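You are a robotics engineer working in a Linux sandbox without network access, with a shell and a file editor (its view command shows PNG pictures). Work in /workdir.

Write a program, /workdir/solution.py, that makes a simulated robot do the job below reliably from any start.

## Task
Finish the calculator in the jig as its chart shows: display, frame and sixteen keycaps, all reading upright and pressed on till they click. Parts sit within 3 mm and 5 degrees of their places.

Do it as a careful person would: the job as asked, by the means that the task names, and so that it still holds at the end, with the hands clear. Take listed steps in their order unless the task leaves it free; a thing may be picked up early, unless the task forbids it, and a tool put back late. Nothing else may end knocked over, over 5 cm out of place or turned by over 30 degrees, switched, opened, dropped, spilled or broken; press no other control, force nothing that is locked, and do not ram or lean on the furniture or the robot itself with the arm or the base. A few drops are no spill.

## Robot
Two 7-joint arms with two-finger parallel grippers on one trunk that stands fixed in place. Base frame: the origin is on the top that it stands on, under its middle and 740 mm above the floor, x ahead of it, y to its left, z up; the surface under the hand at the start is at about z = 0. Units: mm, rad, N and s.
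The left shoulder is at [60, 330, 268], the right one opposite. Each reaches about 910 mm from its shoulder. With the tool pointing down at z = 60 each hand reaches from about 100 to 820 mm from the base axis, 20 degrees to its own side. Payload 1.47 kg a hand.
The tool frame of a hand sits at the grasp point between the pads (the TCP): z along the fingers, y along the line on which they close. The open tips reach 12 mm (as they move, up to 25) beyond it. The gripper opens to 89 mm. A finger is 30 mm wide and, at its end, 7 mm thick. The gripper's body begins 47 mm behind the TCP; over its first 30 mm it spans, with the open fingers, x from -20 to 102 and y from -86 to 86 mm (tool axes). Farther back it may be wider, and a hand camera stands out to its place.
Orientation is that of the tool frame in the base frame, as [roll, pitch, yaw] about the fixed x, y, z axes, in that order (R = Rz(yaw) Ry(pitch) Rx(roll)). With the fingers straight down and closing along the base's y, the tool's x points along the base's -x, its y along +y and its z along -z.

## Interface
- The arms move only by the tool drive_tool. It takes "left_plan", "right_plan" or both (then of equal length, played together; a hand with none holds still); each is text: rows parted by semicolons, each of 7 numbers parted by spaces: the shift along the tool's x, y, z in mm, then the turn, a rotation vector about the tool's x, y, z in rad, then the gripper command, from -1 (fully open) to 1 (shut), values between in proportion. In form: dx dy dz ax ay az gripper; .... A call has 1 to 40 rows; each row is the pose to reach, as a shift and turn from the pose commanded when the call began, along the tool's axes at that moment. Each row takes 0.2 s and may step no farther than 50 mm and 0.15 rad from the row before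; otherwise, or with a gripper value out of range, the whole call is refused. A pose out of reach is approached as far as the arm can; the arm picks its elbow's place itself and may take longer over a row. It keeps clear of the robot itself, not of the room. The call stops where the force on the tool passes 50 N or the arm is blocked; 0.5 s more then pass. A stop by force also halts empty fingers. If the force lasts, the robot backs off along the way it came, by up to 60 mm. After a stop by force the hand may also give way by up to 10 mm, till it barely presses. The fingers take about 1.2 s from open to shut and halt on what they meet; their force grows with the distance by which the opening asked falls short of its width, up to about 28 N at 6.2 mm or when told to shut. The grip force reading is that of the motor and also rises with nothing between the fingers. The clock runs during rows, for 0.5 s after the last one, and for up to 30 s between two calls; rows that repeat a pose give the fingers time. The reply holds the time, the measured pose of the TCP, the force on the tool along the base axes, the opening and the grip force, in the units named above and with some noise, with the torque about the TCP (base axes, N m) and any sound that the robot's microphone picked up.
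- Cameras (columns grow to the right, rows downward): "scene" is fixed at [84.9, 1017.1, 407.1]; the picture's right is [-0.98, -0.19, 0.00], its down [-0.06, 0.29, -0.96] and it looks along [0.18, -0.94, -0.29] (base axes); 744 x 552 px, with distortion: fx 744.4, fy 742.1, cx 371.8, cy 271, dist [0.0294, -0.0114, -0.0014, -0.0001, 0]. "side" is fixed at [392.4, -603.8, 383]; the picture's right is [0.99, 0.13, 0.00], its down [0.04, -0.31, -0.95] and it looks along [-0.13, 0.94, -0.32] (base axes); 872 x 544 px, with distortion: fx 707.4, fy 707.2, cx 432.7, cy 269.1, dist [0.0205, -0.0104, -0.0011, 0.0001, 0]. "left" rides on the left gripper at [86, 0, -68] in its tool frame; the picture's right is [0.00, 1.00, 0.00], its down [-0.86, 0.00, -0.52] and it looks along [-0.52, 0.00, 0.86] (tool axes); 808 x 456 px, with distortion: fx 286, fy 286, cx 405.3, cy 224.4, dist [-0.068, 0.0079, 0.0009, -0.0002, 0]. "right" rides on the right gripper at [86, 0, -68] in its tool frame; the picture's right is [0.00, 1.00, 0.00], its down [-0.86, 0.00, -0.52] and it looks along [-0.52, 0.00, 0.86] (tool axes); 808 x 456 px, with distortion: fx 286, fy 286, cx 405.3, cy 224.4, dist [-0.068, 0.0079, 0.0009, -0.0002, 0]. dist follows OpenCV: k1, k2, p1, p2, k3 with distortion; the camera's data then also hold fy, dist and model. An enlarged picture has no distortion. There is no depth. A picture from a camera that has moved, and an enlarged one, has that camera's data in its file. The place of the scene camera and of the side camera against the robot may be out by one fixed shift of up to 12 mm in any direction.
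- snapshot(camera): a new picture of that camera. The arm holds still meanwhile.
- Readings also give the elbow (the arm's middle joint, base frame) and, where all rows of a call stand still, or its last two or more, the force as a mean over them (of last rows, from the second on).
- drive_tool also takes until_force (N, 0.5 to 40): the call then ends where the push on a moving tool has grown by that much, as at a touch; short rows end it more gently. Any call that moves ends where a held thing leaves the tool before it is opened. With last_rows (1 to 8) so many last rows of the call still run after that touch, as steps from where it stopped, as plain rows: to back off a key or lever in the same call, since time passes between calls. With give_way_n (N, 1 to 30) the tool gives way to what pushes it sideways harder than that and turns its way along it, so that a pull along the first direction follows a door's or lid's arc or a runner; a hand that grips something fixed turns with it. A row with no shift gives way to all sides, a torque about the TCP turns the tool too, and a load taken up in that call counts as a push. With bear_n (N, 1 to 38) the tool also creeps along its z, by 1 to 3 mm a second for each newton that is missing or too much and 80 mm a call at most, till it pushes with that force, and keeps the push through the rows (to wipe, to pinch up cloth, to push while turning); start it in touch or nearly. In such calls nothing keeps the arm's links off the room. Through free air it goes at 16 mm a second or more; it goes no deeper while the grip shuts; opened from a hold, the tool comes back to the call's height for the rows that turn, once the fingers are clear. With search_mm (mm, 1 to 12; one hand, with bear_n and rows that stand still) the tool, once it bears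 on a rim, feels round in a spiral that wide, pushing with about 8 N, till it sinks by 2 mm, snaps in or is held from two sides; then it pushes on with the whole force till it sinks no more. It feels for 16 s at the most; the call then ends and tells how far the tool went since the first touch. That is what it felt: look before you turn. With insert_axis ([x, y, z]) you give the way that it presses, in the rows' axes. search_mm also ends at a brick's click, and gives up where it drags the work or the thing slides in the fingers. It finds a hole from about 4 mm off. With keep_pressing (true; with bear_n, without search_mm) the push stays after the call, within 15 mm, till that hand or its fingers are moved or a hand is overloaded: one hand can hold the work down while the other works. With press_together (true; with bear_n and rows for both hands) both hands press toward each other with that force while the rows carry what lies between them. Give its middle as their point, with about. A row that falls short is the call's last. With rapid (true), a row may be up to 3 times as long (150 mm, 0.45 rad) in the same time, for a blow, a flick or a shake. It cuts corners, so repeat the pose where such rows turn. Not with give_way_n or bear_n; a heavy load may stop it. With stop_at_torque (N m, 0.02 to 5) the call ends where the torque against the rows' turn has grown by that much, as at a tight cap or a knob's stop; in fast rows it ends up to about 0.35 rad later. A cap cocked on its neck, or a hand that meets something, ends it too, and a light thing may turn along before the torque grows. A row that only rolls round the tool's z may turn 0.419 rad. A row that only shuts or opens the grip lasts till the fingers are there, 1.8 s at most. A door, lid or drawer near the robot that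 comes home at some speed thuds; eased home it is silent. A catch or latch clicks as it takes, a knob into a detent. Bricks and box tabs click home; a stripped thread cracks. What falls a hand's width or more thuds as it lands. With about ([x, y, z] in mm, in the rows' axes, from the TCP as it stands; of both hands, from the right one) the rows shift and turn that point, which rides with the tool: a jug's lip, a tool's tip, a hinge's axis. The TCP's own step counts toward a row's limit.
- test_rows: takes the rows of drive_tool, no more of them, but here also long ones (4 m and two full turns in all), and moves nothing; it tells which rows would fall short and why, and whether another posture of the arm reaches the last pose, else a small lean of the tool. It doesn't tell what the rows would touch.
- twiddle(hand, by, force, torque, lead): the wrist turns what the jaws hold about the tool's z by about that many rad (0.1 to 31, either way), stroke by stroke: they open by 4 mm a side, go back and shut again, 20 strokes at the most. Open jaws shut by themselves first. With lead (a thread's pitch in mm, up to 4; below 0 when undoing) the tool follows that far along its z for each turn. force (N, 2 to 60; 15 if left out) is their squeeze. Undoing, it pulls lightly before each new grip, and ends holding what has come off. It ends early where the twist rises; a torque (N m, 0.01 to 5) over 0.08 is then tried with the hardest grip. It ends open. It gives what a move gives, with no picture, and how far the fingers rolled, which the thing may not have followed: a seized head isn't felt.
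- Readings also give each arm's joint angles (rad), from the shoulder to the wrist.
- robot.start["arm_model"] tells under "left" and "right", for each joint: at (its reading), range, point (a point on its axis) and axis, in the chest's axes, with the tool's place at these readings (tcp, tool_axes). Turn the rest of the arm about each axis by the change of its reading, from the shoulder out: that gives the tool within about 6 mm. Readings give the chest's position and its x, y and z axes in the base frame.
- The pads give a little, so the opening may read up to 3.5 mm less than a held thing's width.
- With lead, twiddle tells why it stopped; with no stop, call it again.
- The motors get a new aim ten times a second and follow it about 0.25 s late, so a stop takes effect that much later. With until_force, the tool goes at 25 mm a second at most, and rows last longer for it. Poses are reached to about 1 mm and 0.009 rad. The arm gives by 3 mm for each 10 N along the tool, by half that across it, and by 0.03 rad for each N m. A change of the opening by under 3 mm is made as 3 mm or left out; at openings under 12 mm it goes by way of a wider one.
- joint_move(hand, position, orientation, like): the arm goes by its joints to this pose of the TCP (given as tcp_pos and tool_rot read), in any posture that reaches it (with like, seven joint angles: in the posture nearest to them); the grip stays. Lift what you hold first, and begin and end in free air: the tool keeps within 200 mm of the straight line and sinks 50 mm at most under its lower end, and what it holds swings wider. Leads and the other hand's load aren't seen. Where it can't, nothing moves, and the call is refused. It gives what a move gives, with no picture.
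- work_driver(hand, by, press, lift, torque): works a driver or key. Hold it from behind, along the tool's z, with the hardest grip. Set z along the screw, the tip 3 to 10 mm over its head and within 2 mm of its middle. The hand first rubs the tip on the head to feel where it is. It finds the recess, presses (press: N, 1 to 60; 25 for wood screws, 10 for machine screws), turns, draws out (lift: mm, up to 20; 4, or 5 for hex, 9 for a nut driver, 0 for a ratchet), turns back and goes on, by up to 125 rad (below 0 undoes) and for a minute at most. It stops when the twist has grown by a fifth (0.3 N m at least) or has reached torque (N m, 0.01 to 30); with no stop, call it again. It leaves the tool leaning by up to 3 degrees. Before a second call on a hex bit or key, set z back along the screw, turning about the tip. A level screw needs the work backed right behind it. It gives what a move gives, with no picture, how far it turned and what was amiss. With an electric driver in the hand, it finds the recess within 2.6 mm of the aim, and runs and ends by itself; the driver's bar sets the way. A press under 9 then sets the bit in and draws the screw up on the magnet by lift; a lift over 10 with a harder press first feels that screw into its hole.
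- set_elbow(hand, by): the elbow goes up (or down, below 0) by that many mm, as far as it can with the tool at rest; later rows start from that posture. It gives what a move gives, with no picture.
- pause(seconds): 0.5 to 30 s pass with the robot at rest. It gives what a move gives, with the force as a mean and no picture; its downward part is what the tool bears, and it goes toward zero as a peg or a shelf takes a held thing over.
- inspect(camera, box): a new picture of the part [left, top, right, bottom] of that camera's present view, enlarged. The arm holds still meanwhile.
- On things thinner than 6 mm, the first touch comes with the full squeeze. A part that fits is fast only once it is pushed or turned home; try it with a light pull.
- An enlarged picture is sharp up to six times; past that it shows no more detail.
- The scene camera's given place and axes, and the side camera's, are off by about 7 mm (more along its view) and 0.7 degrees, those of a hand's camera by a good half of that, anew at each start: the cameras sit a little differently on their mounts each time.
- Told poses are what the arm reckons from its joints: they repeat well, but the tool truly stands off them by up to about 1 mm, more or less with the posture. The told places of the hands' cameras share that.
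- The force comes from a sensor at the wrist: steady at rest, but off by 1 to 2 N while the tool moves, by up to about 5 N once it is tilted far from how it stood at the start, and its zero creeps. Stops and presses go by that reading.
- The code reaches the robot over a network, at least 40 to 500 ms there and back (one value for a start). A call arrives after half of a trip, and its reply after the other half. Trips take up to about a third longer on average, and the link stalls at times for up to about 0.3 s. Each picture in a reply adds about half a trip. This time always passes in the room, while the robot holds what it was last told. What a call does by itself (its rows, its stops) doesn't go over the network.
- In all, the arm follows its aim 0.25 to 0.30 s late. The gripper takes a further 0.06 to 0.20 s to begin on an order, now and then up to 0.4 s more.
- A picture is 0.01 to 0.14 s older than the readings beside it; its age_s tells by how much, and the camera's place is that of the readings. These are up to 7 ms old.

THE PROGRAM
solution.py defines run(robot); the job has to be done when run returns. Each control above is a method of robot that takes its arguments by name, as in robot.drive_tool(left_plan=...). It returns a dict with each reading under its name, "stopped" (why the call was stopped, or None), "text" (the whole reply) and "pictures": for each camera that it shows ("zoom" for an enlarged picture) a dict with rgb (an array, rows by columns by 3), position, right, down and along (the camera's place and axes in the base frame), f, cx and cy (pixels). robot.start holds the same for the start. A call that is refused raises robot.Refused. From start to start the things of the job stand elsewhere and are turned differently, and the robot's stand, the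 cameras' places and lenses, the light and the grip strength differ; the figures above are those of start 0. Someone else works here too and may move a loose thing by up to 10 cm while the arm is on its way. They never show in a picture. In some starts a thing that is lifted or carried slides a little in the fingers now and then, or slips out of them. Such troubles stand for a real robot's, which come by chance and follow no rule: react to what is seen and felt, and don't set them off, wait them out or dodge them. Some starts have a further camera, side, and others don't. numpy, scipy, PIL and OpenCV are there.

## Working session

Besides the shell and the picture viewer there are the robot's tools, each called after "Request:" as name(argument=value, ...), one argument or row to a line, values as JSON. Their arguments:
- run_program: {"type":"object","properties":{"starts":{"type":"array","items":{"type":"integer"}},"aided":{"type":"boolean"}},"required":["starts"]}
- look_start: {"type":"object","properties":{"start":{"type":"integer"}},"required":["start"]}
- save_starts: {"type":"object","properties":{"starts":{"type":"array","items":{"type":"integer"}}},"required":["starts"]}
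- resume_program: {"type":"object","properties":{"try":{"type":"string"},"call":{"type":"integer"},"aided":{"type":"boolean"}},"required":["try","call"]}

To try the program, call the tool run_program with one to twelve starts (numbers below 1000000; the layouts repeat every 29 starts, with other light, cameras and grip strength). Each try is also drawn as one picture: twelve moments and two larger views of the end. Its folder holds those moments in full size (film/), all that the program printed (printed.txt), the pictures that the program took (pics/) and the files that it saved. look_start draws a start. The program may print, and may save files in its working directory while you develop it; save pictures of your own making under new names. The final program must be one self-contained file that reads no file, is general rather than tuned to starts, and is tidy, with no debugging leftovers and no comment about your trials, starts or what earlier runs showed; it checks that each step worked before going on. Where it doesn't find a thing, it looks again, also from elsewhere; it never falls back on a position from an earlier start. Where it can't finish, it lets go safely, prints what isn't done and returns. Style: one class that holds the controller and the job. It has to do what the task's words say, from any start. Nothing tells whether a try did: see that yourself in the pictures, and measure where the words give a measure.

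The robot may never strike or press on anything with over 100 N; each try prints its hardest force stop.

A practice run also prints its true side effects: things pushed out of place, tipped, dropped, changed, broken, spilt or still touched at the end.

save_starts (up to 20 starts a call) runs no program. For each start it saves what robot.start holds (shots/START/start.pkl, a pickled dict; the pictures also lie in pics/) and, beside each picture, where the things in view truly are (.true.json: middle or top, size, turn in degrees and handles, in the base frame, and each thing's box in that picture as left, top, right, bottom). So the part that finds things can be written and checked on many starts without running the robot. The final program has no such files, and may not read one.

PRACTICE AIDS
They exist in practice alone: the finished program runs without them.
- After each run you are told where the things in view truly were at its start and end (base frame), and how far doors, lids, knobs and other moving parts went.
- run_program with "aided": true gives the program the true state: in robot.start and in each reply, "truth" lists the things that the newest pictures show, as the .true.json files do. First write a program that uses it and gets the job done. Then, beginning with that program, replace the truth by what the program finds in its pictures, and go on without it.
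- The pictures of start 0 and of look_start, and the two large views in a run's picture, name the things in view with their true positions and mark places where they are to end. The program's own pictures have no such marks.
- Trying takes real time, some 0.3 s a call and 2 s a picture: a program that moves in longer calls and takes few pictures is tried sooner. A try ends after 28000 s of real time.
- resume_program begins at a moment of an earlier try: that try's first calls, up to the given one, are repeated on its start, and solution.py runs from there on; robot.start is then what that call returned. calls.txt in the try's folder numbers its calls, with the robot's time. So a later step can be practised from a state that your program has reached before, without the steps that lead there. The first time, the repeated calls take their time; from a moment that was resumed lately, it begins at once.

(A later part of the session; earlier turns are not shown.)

```bash
cd /workdir && cat mk.sh && wc -l dev/*.py solution.py && cat dev/job.py
```

```text
#!/bin/bash
cd /workdir; cat dev/vision.py dev/job.py dev/trace.py "$@" > solution.py; python3 -c "import solution"
   118 dev/boxes.py
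    87 dev/collect.py
    14 dev/data.py
    42 dev/fitglyph.py
   655 dev/job.py
   536 dev/job_v1.py
   613 dev/job_v2.py
    20 dev/strays.py
    21 dev/t_box.py
    15 dev/t_false.py
    17 dev/t_rescue.py
    41 dev/t_stem.py
    27 dev/t_survey.py
    91 dev/trace.py
   583 dev/vision.py
   407 dev/vision_v1.py
   580 dev/vision_v2.py
    19 dev/x_map.py
    25 dev/x_pop.py
    14 dev/x_reach.py
    51 dev/x_stray.py
  1329 solution.py
  5305 total


class Assembler:
    """Controls the robot and builds the calculator."""

    def __init__(self, robot):
        self.robot = robot
        self.state = dict(robot.start)
        self.hand = "left"
        self.opening = 88.9
        self.mount = np.zeros(6)
        self.balance = np.ones(3)
        self.lens = None
        self.perch = None
        self.perches = []
        self.board = None
        self.chart = None
        self.loose = {}
        self.missed = {}
        self.failed = []
        self.seated = {}
        self.held = None
        self.clicks = 0
        self.tries = 0

    # Moving

    def tool(self):
        rotation = Rotation.from_euler("xyz", self.state[self.hand + "_tool_rot"]).as_matrix()
        return rigid(self.state[self.hand + "_tcp_pos"], rotation)

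    def push(self):
        """The upward force on the tool."""
        return self.state[self.hand + "_ft_force"][2]

    def bearing(self, position):
        x, y = np.asarray(position)[:2] - ARM_AXIS[self.hand]
        return np.arctan2(y, x)

    def twist(self, pose):
        """How far the camera is turned from pointing away from the arm's axis."""
        return wrap(yaw_of(pose) - self.bearing(pose[:3, 3]))

    def plan_text(self, changes):
        grip = np.clip(1 - self.opening / 44.45, -1, 1)
        rows = (" ".join(f"{value:.4f}" for value in (*change, grip)) for change in changes)
        return {self.hand + "_plan": "; ".join(rows)}

    def changes_to(self, poses):
        back = np.linalg.inv(self.tool())
        changes, before = [], np.zeros(3)
        for pose in poses:
            shift, turn = np.split(change_of(back @ pose), 2)
            other = turn * (1 - 2 * PI / max(np.linalg.norm(turn), 1e-6))
            before = min((turn, other), key=lambda vector: np.linalg.norm(vector - before))
            changes.append(np.r_[shift, before])
        return changes

    def drive(self, changes, **options):
        """Runs rows, and notes catches that take or give and a lost part; tells whether they ran to their end."""
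        way = carry(self.tool(), np.array(changes)[:, :3])
        self.state.update(self.robot.drive_tool(**self.plan_text(changes), **options))
        heard = self.state["text"].partition("heard:")[2].partition("\n")[0]
        self.clicks += heard.count("snap") - heard.count("pop")
        if self.held and ("left the tool" in (self.state["stopped"] or "") or self.state[self.hand + "_width"] < 9):
            row = np.linalg.norm(way - self.tool()[:3, 3], axis=1).argmin()
            self.missed[self.held.name] = way[max(row - 1, 0)]
            self.held = None
            return False
        return not self.state["stopped"]

    def set_opening(self, opening):
        rows = 2 + int(abs(opening - self.state[self.hand + "_width"]) / 14)
        self.opening = opening
        self.drive([np.zeros(6)] * rows)

    def move_elbow(self, by):
        self.state.update(self.robot.set_elbow(hand=self.hand, by=by))

    def short_of(self, goal):
        change = self.changes_to([goal])[0]
        return max(np.linalg.norm(change[:3]), 150 * np.linalg.norm(change[3:]))

    def glide(self, goal, step=30.0, **options):
        """Goes straight to a pose nearby, shifting the elbow if the arm falls short; tells whether it got there."""
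        for by in (0, -40, -60, 200):
            if by:
                self.move_elbow(by)
            if not self.drive(self.changes_to(between(self.tool(), goal, step))[:40], **options):
                return False
            if self.short_of(goal) < 3.5 or self.push() > 6:
                break
        return self.short_of(goal) < 3.5

    def follow(self, way):
        """Goes through the poses; tells whether the last one was reached."""
        poses = [pose for start, goal in zip([self.tool()] + way, way) for pose in between(start, goal, 42)]
        for first in range(0, len(poses), 22):
            leg = poses[first:first + 22]
            if not self.drive(self.changes_to(leg + leg[-1:])):
                return False
            if self.short_of(leg[-1]) > 5 and not (self.short_of(leg[-1]) < 50 and self.glide(leg[-1], 15)):
                return False
        return True

    def open_ground(self, position):
        """The nearest place where the hand can turn clear of the chart, the bracket and its own arm."""
        x, y, z = position
        if z < 200 and self.chart is not None:
            x = min(x, self.chart[0, 3] - 100)
        x = max(x, min(200, 400 - abs(y)))
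        out = np.array([x, y]) - ARM_AXIS[self.hand]
        return np.r_[ARM_AXIS[self.hand] + out * max(1, 225 / np.linalg.norm(out)), z]

    def route(self, goal):
        """Poses that lead out to open ground, turn the upright hand there, pass over the jig and end at the goal."""
        start = self.tool()
        wrist = self.state[self.hand + "_joint angles"][6] * np.sign(ARM_AXIS[self.hand][1])
        twists, leans = [self.twist(start), self.twist(goal)], np.arcsin([start[2, 0], 0, 0, goal[2, 0]])
        if abs(twists[0]) > MOST_TWIST:
            twists[0] = wrist + wrap(twists[0] - wrist)
        out, back = self.open_ground(start[:3, 3]), self.open_ground(goal[:3, 3])
        places = np.vstack([np.linspace(start[:3, 3], out, 40), [out] * 20,
                            [self.open_ground(place) for place in np.linspace(out, back, 200)],
                            [back] * 20, np.linspace(back, goal[:3, 3], 40)])
        pitch = np.interp(range(len(places)), (40, 60, 260, 280), leans)
        heading = np.interp(range(len(places)), (60, 260), twists) + np.unwrap([self.bearing(at) for at in places])
        if self.board is not None:
            lowest = min(start[2, 3], goal[2, 3]) if self.held else places[:, 2]
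            places[1:-1, 2] = np.maximum(lowest, self.safe_height(places) + 35 * abs(leans).max())[1:-1]
        effort = np.maximum(np.linalg.norm(np.diff(places, axis=0), axis=1) / (26 if self.held else 36),
                            np.hypot(np.diff(heading), np.diff(pitch)) / 0.115)
        effort = np.r_[0, np.cumsum(effort + 1e-6)]
        marks = np.linspace(0, effort[-1], int(effort[-1]) + 2)[1:-1]
        way = np.array([np.interp(marks, effort, column) for column in (*places.T, heading, pitch)]).T
        return [tool_pose(row[:3], *row[3:]) for row in way] + [goal]

    def off_jig(self, places):
        """How far outside the jig's outline places lie; 0 over it."""
        spots = carry(np.linalg.inv(self.board), places)
        return np.linalg.norm((spots - np.clip(spots, *JIG))[..., :2], axis=-1)

    def safe_height(self, places):
        """The lowest height of the tool at which it and its load pass over the loose parts and the jig."""
        reach = 65 if self.held and self.held.name not in KEYPAD else 30
        return np.interp(self.off_jig(places), (reach, reach + 30), (80, 53))

    def travel(self, goal):
        return self.follow(self.route(goal))

    def can_follow(self, poses):
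        every = len(poses) // 30 + 1
        changes = self.changes_to(poses)
        reply = self.robot.test_rows(**self.plan_text(changes[every - 1:-3:every] + changes[-3:]))
        return "fall short" not in reply["text"]

    # Looking

    def view_of(self, picture):
        """A picture of the hand's camera as a view, with the tool's pose at that moment."""
        view = camera_view(picture, self.mount, self.balance)
        self.perches.append(change_of(np.linalg.inv(self.tool()) @ view.pose @ np.linalg.inv(offset(self.mount))))
        self.perch = offset(np.mean(self.perches, axis=0)) @ offset(self.mount)
        view.tool = view.pose @ np.linalg.inv(self.perch)
        return view

    def wide_view(self):
        self.lens = self.view_of(self.robot.snapshot(camera=self.hand)["pictures"][self.hand])
        return self.lens

    def close_view(self, points, margin=6):
        """An enlarged view that takes in the points."""
        lens = SimpleNamespace(**{**vars(self.lens), "pose": self.tool() @ self.perch})
        pixels, size = project(lens, points.reshape(-1, 3)), np.array(lens.rgb.shape[1::-1])
        middle = (pixels.min(0) + pixels.max(0)) / 2
        half = np.maximum(np.ptp(pixels, axis=0) / 2 + margin, (68, 38))
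        low = np.clip(middle - half, 0, size - 40)
        box = [int(v) for v in (*low, *np.clip(middle + half, low + 39, size - 1))]
        return self.view_of(self.robot.inspect(camera=self.hand, box=box)["pictures"]["zoom"])

    def find_keypad(self, view, low, high):
        for pose in scan(view, PATTERNS["keypad"], low, high, STEMS[0, 2], np.radians(range(-40, 41, 4)), 2, 0.6):
            score, pose = fit(view, PATTERNS["keypad"], pose)
            if score > 0.7:
                return level(*pose[:2, 3], 0, yaw_of(pose))
        return None

    def find_board(self):
        """Parks the right arm, then looks along the table for the keypad's stems."""
        self.hand = "right"
        self.glide(rigid((0, 0, max(0, 330 - self.tool()[2, 3]))) @ self.tool())
        self.travel(tool_pose((300, -480, 340), 0.5))
        self.hand = "left"
        self.glide(rigid((0, 0, max(0, 300 - self.tool()[2, 3]))) @ self.tool())
        for y in (400, 170, 630, 280, 510, -60):
            self.travel(tool_pose((330, y, 300), PI / 2))
            view = self.wide_view()
            self.board = self.find_keypad(view, (180, y - 180), (480, y + 100))
            if self.board is not None:
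                return
        raise RuntimeError("the calculator board was not found")

    def calibrate(self):
        """Measures the board and the camera's seat together from views of the stems from all round."""
        middle = self.board[:3, 3]
        outward = self.bearing(middle)
        sights = []
        for twist, height, aside in ((2.3, 130, 0), (1.4, 160, -50), (0.2, 200, -130), (0, 130, 0),
                                     (-0.2, 200, 130), (-1.4, 160, 50), (-2.3, 130, 0)):
            if not self.travel(tool_pose(middle + spin(z=outward) @ (0, aside, height), outward + twist)):
                continue
            view = self.close_view(carry(self.board, STEMS), 36)
            seen = self.find_keypad(view, middle[:2] - 25, middle[:2] + 25)
            if seen is None:
                continue
            spots = [stem_spot(view, stem) for stem in carry(seen, STEMS)]
            shown = [index for index, spot in enumerate(spots) if spot is not None]
            sights.append((view, STEMS[shown], project(view, np.reshape([spots[index] for index in shown], (-1, 3)))))
            plate = np.median(colours(view, carry(seen, plane((-60, -60), (75, 60), 3, 21))), axis=(0, 1))
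            if len(sights) == 1:
                balance = plate.mean() / plate
        if len(sights) < 4:
            raise RuntimeError("the stems could not be measured")

        def misses(guess):
            board, seat = level(guess[0], guess[1], 0, guess[2]), offset(guess[3:])
            return np.concatenate([
                (project(SimpleNamespace(**{**vars(view), "pose": view.pose @ seat}), carry(board, stems))
                 - pixels).ravel() for view, stems, pixels in sights])

        best = least_squares(misses, np.r_[middle[:2], yaw_of(self.board), np.zeros(6)], loss="soft_l1").x
        self.board, self.mount, self.balance = level(best[0], best[1], 0, best[2]), best[3:], balance

    def find_chart(self):
        """Finds the foot of the leaning chart; unseen, it is taken to stand right behind the jig."""
        self.chart = self.board @ level(200, 0, 0)
        low, high = self.chart[:2, 3] - (10, 90), self.chart[:2, 3] + (60, 90)
        yaws = yaw_of(self.board) + np.radians(np.arange(-9, 9.1, 0.75))
        for place in ((160, 0, 300), (120, -40, 340), (120, 40, 260)):
            self.travel(tool_pose(carry(self.board, place), yaw_of(self.board)))
            view = self.wide_view()
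            for pose in scan(view, PATTERNS["chart"], low, high, 0, yaws, 2, 0.65):
                self.chart = fit(view, PATTERNS["chart"], pose)[1]
                return

    def note(self, found):
        """Keeps the poses of parts that were seen lying on the table."""
        for name, pose in found.items():
            if name not in self.seated and self.off_jig(pose[:3, 3]) > 0:
                self.loose[name] = pose

    def survey(self, side):
        """Looks over the whole work area in strips, with the camera to one side of the hand."""
        near, far = 10, self.board[0, 3] + 300
        middle = (near + far) / 2
        for y in self.board[1, 3] + (-220, 0, 220):
            if not self.travel(tool_pose((310, y + 25 * side, 235), side * PI / 2)):
                continue
            view = self.wide_view()
            for name in {"display", "frame"} - set(self.seated):
                self.note(read_long_part(view, name, (near, y - 140), (far, y + 140)))
            for ranges in product(((near, middle), (middle, far)), ((y - 115, y), (y, y + 115))):
                low, high = np.transpose(ranges)
                self.note(read_keys(self.close_view(plane(low - 10, high + 10, 10, 13)), low, high))

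    def look_all_round(self, name, spot):
        """Looks from four sides for a part near a spot, however it has come to lie."""
        reach = 75 if name in KEYPAD else 100
        low, high = spot[:2] - reach, spot[:2] + reach
        place = self.open_ground((spot[0], spot[1], 150))
        twists = np.array([2.4, 0.8, -0.8, -2.4]) * np.copysign(1, self.twist(self.tool()))
        self.opening = 88.9
        views = [self.close_view(plane(low, high, 25, 20)) for twist in twists
                 if self.travel(tool_pose(place, self.bearing(place) + twist))]
        for one, other in combinations([read_parts(view, name, low, high) for view in views], 2):
            self.note({part: pose for part, pose in one.items()
                       if part in other and np.linalg.norm(pose[:3, 3] - other[part][:3, 3]) < 2})
        if name in self.loose or len(views) < 2:
            return
        spots = np.vstack([plane(low, high, 2.5, z).reshape(-1, 3) for z in np.arange(7, 48, 2.5)])
        gap, height = self.off_jig(spots), spots[:, 2]
        spots = spots[np.where(gap > 12, height < 23, (height > 26) | (gap > 0))]
        known = {**self.loose, **{part: self.seat(part) for part in self.seated}}
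        others = [middle_of(part, pose) for part, pose in known.items() if (part in KEYPAD) == (name in KEYPAD)]
< truncated lines 311-395 >
...= self.close_view(carry(self.board, box_points(*JIG, 50)), 12)
                for name in set(self.seated) - seen:
                    seat = self.seat(name)
                    score, pose = fit(view, looks_of(name, view, seat), seat)
                    change = change_of(np.linalg.inv(seat) @ pose)
                    print("   check", twist, name, round(score, 2), change.round(2)[[0, 1, 5]])
                    if score > 0.6 and np.linalg.norm(change[:3]) < 3 and abs(change[5]) < np.radians(5):
                        seen.add(name)
        return seen

    # Planning

    def seat(self, name):
        return self.board @ level(*SEAT[name])

    def obstacles(self, without):
        leaning = self.chart @ rigid((0, 0, 0), spin(y=PI / 6))
        return [block(np.eye(4), *BRACKET),
                block(leaning, (-5, -CHART_HALF_WIDTH - 10, -20), (200, CHART_HALF_WIDTH + 10, 320)),
                block(self.board, *JIG),
                block(self.board, (-52, -50, 0), (52, 50, 25)),
                block(self.board, *NEXT_BENCH),
                *(block(self.board @ rigid(stem), (-3, -3, -5), (3, 3, 3)) for stem in STEMS),
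                *(part_block(name, pose) for name, pose in self.loose.items() if name != without),
                *(part_block(name, self.seat(name)) for name in self.seated)]

    def room_for(self, grasp, part_pose, blocks):
        """The hand's least clearance at a part, open and shut, and on its last stretch from open ground."""
        tool = part_pose @ np.linalg.inv(grasp.pose)
        points = hand_points(round(grasp.opening))
        there = carry(tool, np.vstack([points, finger_points(round(grasp.width))]))
        if abs(self.twist(tool)) > MOST_TWIST or there[:, 2].min() < 1:
            return -np.inf
        above = backed_off(tool)
        way = [tool_pose(place, self.twist(above) + self.bearing(place), np.arcsin(above[2, 0]))
               for place in np.linspace(above[:3, 3], self.open_ground(above[:3, 3]), 4)[1:3]]
        return min(clearance(there, blocks),
                   clearance(np.vstack([carry(pose, points) for pose in (above, *way)]), blocks[:2]))

    def suits_seat(self, grasp, margin):
        """Whether the hand would stand nearly upright at the seat, its fingers a margin off the fitted parts."""
        tool = self.seat(grasp.name) @ np.linalg.inv(grasp.pose)
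        fitted = [part_block(name, self.seat(name)) for name in self.seated]
        return (abs(tool[2, 0]) < 0.3 and abs(self.twist(tool)) < MOST_TWIST - 0.05 * margin
                and clearance(carry(tool, finger_points(round(grasp.width))), fitted) > margin)

    def reaches(self, tool, margin=0):
        """Whether the arm gets to a pose of the tool from above, and a margin nearer to its own axis."""
        inward = rigid(spin(z=self.bearing(tool[:3, 3])) @ (-margin, 0, 0))
        return self.can_follow(self.route(backed_off(tool)) + [tool, inward @ tool])

    def by_cost(self, options, pose):
        """The grasps of (cost, grasp) options, the cheapest first; each failure at a like place adds to the cost."""
        def total(option):
            tool = pose @ np.linalg.inv(option[1].pose)
            changes = [change_of(np.linalg.inv(tool) @ failed) for failed in self.failed]
            return option[0] + sum(6 for c in changes if np.linalg.norm(c[:3]) < 15 and np.linalg.norm(c[3:]) < 0.12)

        return [grasp for _, grasp in sorted(options, key=total)]

    def plan_direct(self, name):
        """A grasp that suits both where the part lies on the table and its seat, or None."""
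        pose, seat, blocks = self.loose[name], self.seat(name), self.obstacles(name)
        options = []
        for quarter, pitch, slide in product(range(4) if name in KEYPAD else (1, 3), (0, -0.2, 0.2), (0, -5, 5)):
            grasp = make_grasp(name, np.eye(4), quarter * PI / 2, pitch, slide, 7.5 - 12 * abs(pitch), 11)
            room = self.room_for(grasp, pose, blocks)
            if room > 1.5 and self.suits_seat(grasp, 1.5):
                twist = abs(self.twist(pose @ np.linalg.inv(grasp.pose)))
                cost = 40 * abs(pitch) + abs(slide) + 2 * (1 - quarter % 2) + 0.3 * twist
                options.append((cost + 1.5 * max(0, 8 - room), grasp))
        for grasp in self.by_cost(options, pose):
            back = np.linalg.inv(grasp.pose)
            if self.reaches(pose @ back, 8) and self.reaches(seat @ back):
                return grasp
        return None

    def plan_rescue(self, name):
        """A grasp that gets a part out of a tight place, or a fallen one back toward upright; or None."""
        pose, blocks = self.loose[name], self.obstacles(name)
        flat, key = lies_flat(name, pose), name in KEYPAD
        faces = [upper_face(name, pose, eased) for eased in ((0,) if flat else (0, 0.5))]
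        slides, gaps = ((0, -6, 6, -10, 10), (7,)) if key else ((0, -15, 15, -30, 30), (11, 6))
        options = []
        for face, turn, pitch in product(faces, np.arange(0, 2 * PI, PI / 12 if key and flat else PI / 2),
                                         (0, -0.2, 0.2, -0.35, 0.35, -0.5, 0.5, -0.65, 0.65)):
            rated = []
            for slide, bite, gap in product(slides, (7.5, 4.5, 2), gaps):
                grasp = make_grasp(name, face, turn, pitch, slide, bite, gap)
                lean = np.arccos(np.clip(-pose[2, :3] @ grasp.pose[2, :3], -1, 1))
                skew, area = np.arccos(min(abs(grasp.pose[1, :3]).max(), 1)), pad_area(grasp)
                if grasp.opening < 70 and lean < 0.8 and area > 30:
                    room = self.room_for(grasp, pose, blocks)
                    cost = (10 * lean + 0.4 * abs(slide) + 14 * skew - 0.4 * gap + max(0, 100 - area) / 8
                            + 16 * max(0, release_lean(grasp)[1] - 0.3) + max(0, 4 - room) + 8 * max(0, 1.5 - room))
                    if room > (1 if flat else -2.5):
                        rated.append((cost, grasp))
            options += sorted(rated, key=lambda option: option[0])[:1]
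        grasps = self.by_cost(options, pose)
        for margin, count in ((8, 40), (0, 200)):
            for grasp in grasps[:count]:
                if self.reaches(pose @ np.linalg.inv(grasp.pose), margin):
                    return grasp
        return None

    def plan_release(self):
        """A pose for the held part on open table, as nearly upright as the hand can lean; else where it came from."""
        grasp, here, blocks = self.held, self.tool(), self.obstacles(None)
        lean = tool_pose((0, 0, 0), 0, release_lean(grasp)[0])
        load = np.vstack([hand_points(round(grasp.opening)), carry(grasp.pose, part_points(grasp.name))])
        lean = rigid((*-middle_of(grasp.name, lean @ grasp.pose)[:2], 2 - carry(lean, load)[:, 2].min())) @ lean
        spots = plane((200, self.board[1, 3] - 230), (self.chart[0, 3] - 100, self.board[1, 3] + 230), 15)
        spots = [spot for spot in spots.reshape(-1, 3) if np.linalg.norm(spot[:2] - ARM_AXIS[self.hand]) > 240]
        enough = SIZE[grasp.name][1] / 2 + 40
        spots.sort(key=lambda spot: np.linalg.norm(spot - here[:3, 3])
                   + 30 * max(0, enough - clearance(spot[None] + 8 * UP, blocks)))
        twists = sorted((-2, -1.4, -0.7, 0, 0.7, 1.4, 2), key=lambda twist: abs(twist - self.twist(here)))
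        for spot, twist in product(spots[:40], twists):
            tool = level(*spot, self.bearing(spot) + twist) @ lean
            if self.room_for(grasp, tool @ grasp.pose, blocks) > 3 and self.reaches(tool):
                return tool @ grasp.pose
        return grasp.origin

    # Handling

    def pick(self, grasp, measured):
        """Takes a loose part up with the grasp; tells whether it is in the fingers."""
        name, back = grasp.name, np.linalg.inv(grasp.pose)
        self.missed[name] = self.loose[name][:3, 3]
        self.failed.append(self.loose[name] @ back)
        self.opening = grasp.opening
        if not self.travel(backed_off(self.loose[name] @ back)):
            return False
        if lies_flat(name, self.loose[name]) and not self.look_closely(grasp):
            self.failed.pop()
            return False
        pose = grasp.origin = self.loose.pop(name)
        tool = pose @ back
        self.glide(backed_off(tool, 14))
        idle = self.push()
        if self.glide(tool, 5, until_force=6) or not measured and self.short_of(tool) < 8:
            self.set_opening(0)
            if self.state[self.hand + "_width"] > 9 and (not measured or self.look_at_grip(grasp, pose)):
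                self.held = grasp
                if self.comes_free(idle) and self.glide(backed_off(self.tool(), 18), 8):
                    self.failed.pop()
                    return True
        self.let_go(grasp.opening)
        return False

    def comes_free(self, idle):
        """Lifts the held part a little; if the calculator's weight comes along, sets it back down."""
        start = self.tool()
        self.drive(self.changes_to([backed_off(start, 5)] * 4))
        if idle - self.push() < 1.4:
            return True
        self.glide(start, 2)
        return False

    def let_go(self, opening):
        self.held = None
        self.set_opening(opening)
        self.glide(backed_off(self.tool(), 30), 12)

    def set_aside(self):
        """Puts the held part down on the table."""
        grasp, pose = self.held, self.plan_release()
        tool = pose @ np.linalg.inv(grasp.pose)
        if self.travel(backed_off(tool, 24)) and self.glide(rigid(6 * UP) @ tool):
            self.glide(rigid(-4 * UP) @ tool, 2, until_force=3)
        if self.held:
            self.missed[grasp.name] = self.tool()[:3, 3]
            if grasp.looks or release_lean(grasp)[1] < 0.1:
                self.loose[grasp.name] = level(*pose[:2, 3], SIZE[grasp.name][2], yaw_of(pose))
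        self.let_go(grasp.opening)

    def bear_down(self, force, idle, **options):
        """Presses straight down, then takes the push off again."""
        down = self.tool()[:3, :3].T @ -UP
        self.drive([np.zeros(6)] * 3, bear_n=force, insert_axis=[float(v) for v in down], **options)
        if self.push() - idle > 2:
            self.drive(self.changes_to([rigid(0.3 * (self.push() - idle) * UP) @ self.tool()]))

    def press_on_top(self, name, tool):
        """Presses a part that sits on its seat with the fingertips; tells whether it clicked or lies at its level."""
        clicks, opening = self.clicks, SIZE[name][0] - 14
        tips = carry(tool, finger_points(opening))
        touch = rigid(self.seat(name)[:3, 3] - tips[tips[:, 2] < tips[:, 2].min() + 0.5].mean(0)) @ tool
        self.set_opening(opening)
        if not self.glide(rigid(8 * UP) @ touch, 10):
            return False
        self.bear_down(32, self.push())
        home = self.clicks > clicks or abs(self.tool()[2, 3] - touch[2, 3]) < 1.5
        self.glide(backed_off(self.tool(), 24), 12)
        return home

    def press_home(self):
        """Carries the held part to its seat, presses it on and lets go; tells whether it is home."""
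        grasp, clicks = self.held, self.clicks
        rim = 11 if grasp.name == "frame" else 6
        for attempt, search in enumerate((0, 0, 0, 3, 4)):
            hover = rigid(28 * UP) @ self.seat(grasp.name) @ np.linalg.inv(grasp.pose)
            if not (self.held and (self.glide(hover, 8) if attempt else self.travel(hover))):
                return False
            tool = self.take_aim()
            if tool is None:
                continue
            idle = self.push()
            if not (self.suits_seat(grasp, 0.5) and self.glide(rigid((rim + 3) * UP) @ tool, 10)):
                self.glide(hover, 8)
                return False
            self.bear_down(12, idle)
            if search and self.clicks <= clicks and self.tool()[2, 3] - tool[2, 3] > 3.3:
                self.bear_down(12, idle, search_mm=search)
            sunk = self.held and np.linalg.norm(self.tool()[:3, 3] - tool[:3, 3]) < 3.3
            if sunk and self.clicks <= clicks:
                self.bear_down(28, idle)
            if sunk or self.clicks > clicks or not self.comes_free(idle):
                self.missed[grasp.name] = tool[:3, 3]
                self.let_go(grasp.width + (3 if grasp.name in KEYPAD else 8))
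                if self.clicks > clicks or self.press_on_top(grasp.name, tool):
                    self.seated[grasp.name] = tool
                return grasp.name in self.seated
            self.glide(rigid(8 * UP) @ self.tool(), 5)
        return False

    def press_slack_parts(self):
        """While fewer catches were heard to hold than parts were fitted, presses those parts again, the last first."""
        for name, tool in reversed(self.seated.items()):
            if self.clicks < len(self.seated) and self.travel(backed_off(tool, 28)):
                self.press_on_top(name, tool)

    def install(self, name):
        """Gets one part onto its seat; tells whether it is home."""
        for _ in range(10):
            self.tries += 1
            if self.tries > MOST_TRIES:
                raise RuntimeError("too many tries have failed")
            if not self.locate(name):
                return False
            if self.state[self.hand + "_elbow"][2] < 480:
                self.move_elbow(300)
            direct = lies_flat(name, self.loose[name]) and self.plan_direct(name)
            grasp = direct or self.plan_rescue(name)
            if grasp is None:
                self.missed[name] = self.loose.pop(name)[:3, 3]
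                return False
            if self.pick(grasp, bool(direct)) and direct and self.press_home():
                return True
            if self.held:
                self.set_aside()
        return False

    def build(self):
        self.find_board()
        self.calibrate()
        self.find_chart()
        self.survey(-1)
        for name in ("display", "frame"):
            if not (self.install(name) or self.install(name)):
                raise RuntimeError(f"the {name} could not be fitted")
            self.press_slack_parts()
        for key in KEYPAD * 2:
            if key not in self.seated:
                self.install(key)
        self.press_slack_parts()

    def run(self):
        try:
            self.build()
        except (RuntimeError, self.robot.Refused) as error:
            print("Stopped:", error)
        if self.held:
            self.set_aside()
        seen = self.seen_in_place()
        self.glide(rigid(max(0, 220 - self.tool()[2, 3]) * UP) @ self.tool())
        undone = [name for name in SIZE if name not in seen]
        if undone:
            print("Not fitted:", " ".join(undone))
        if self.clicks < len(self.seated):
            print("Parts not heard to click:", len(self.seated) - self.clicks)
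        elif not undone:
            print("The calculator is finished.")


def run(robot):
    Assembler(robot).run()
```

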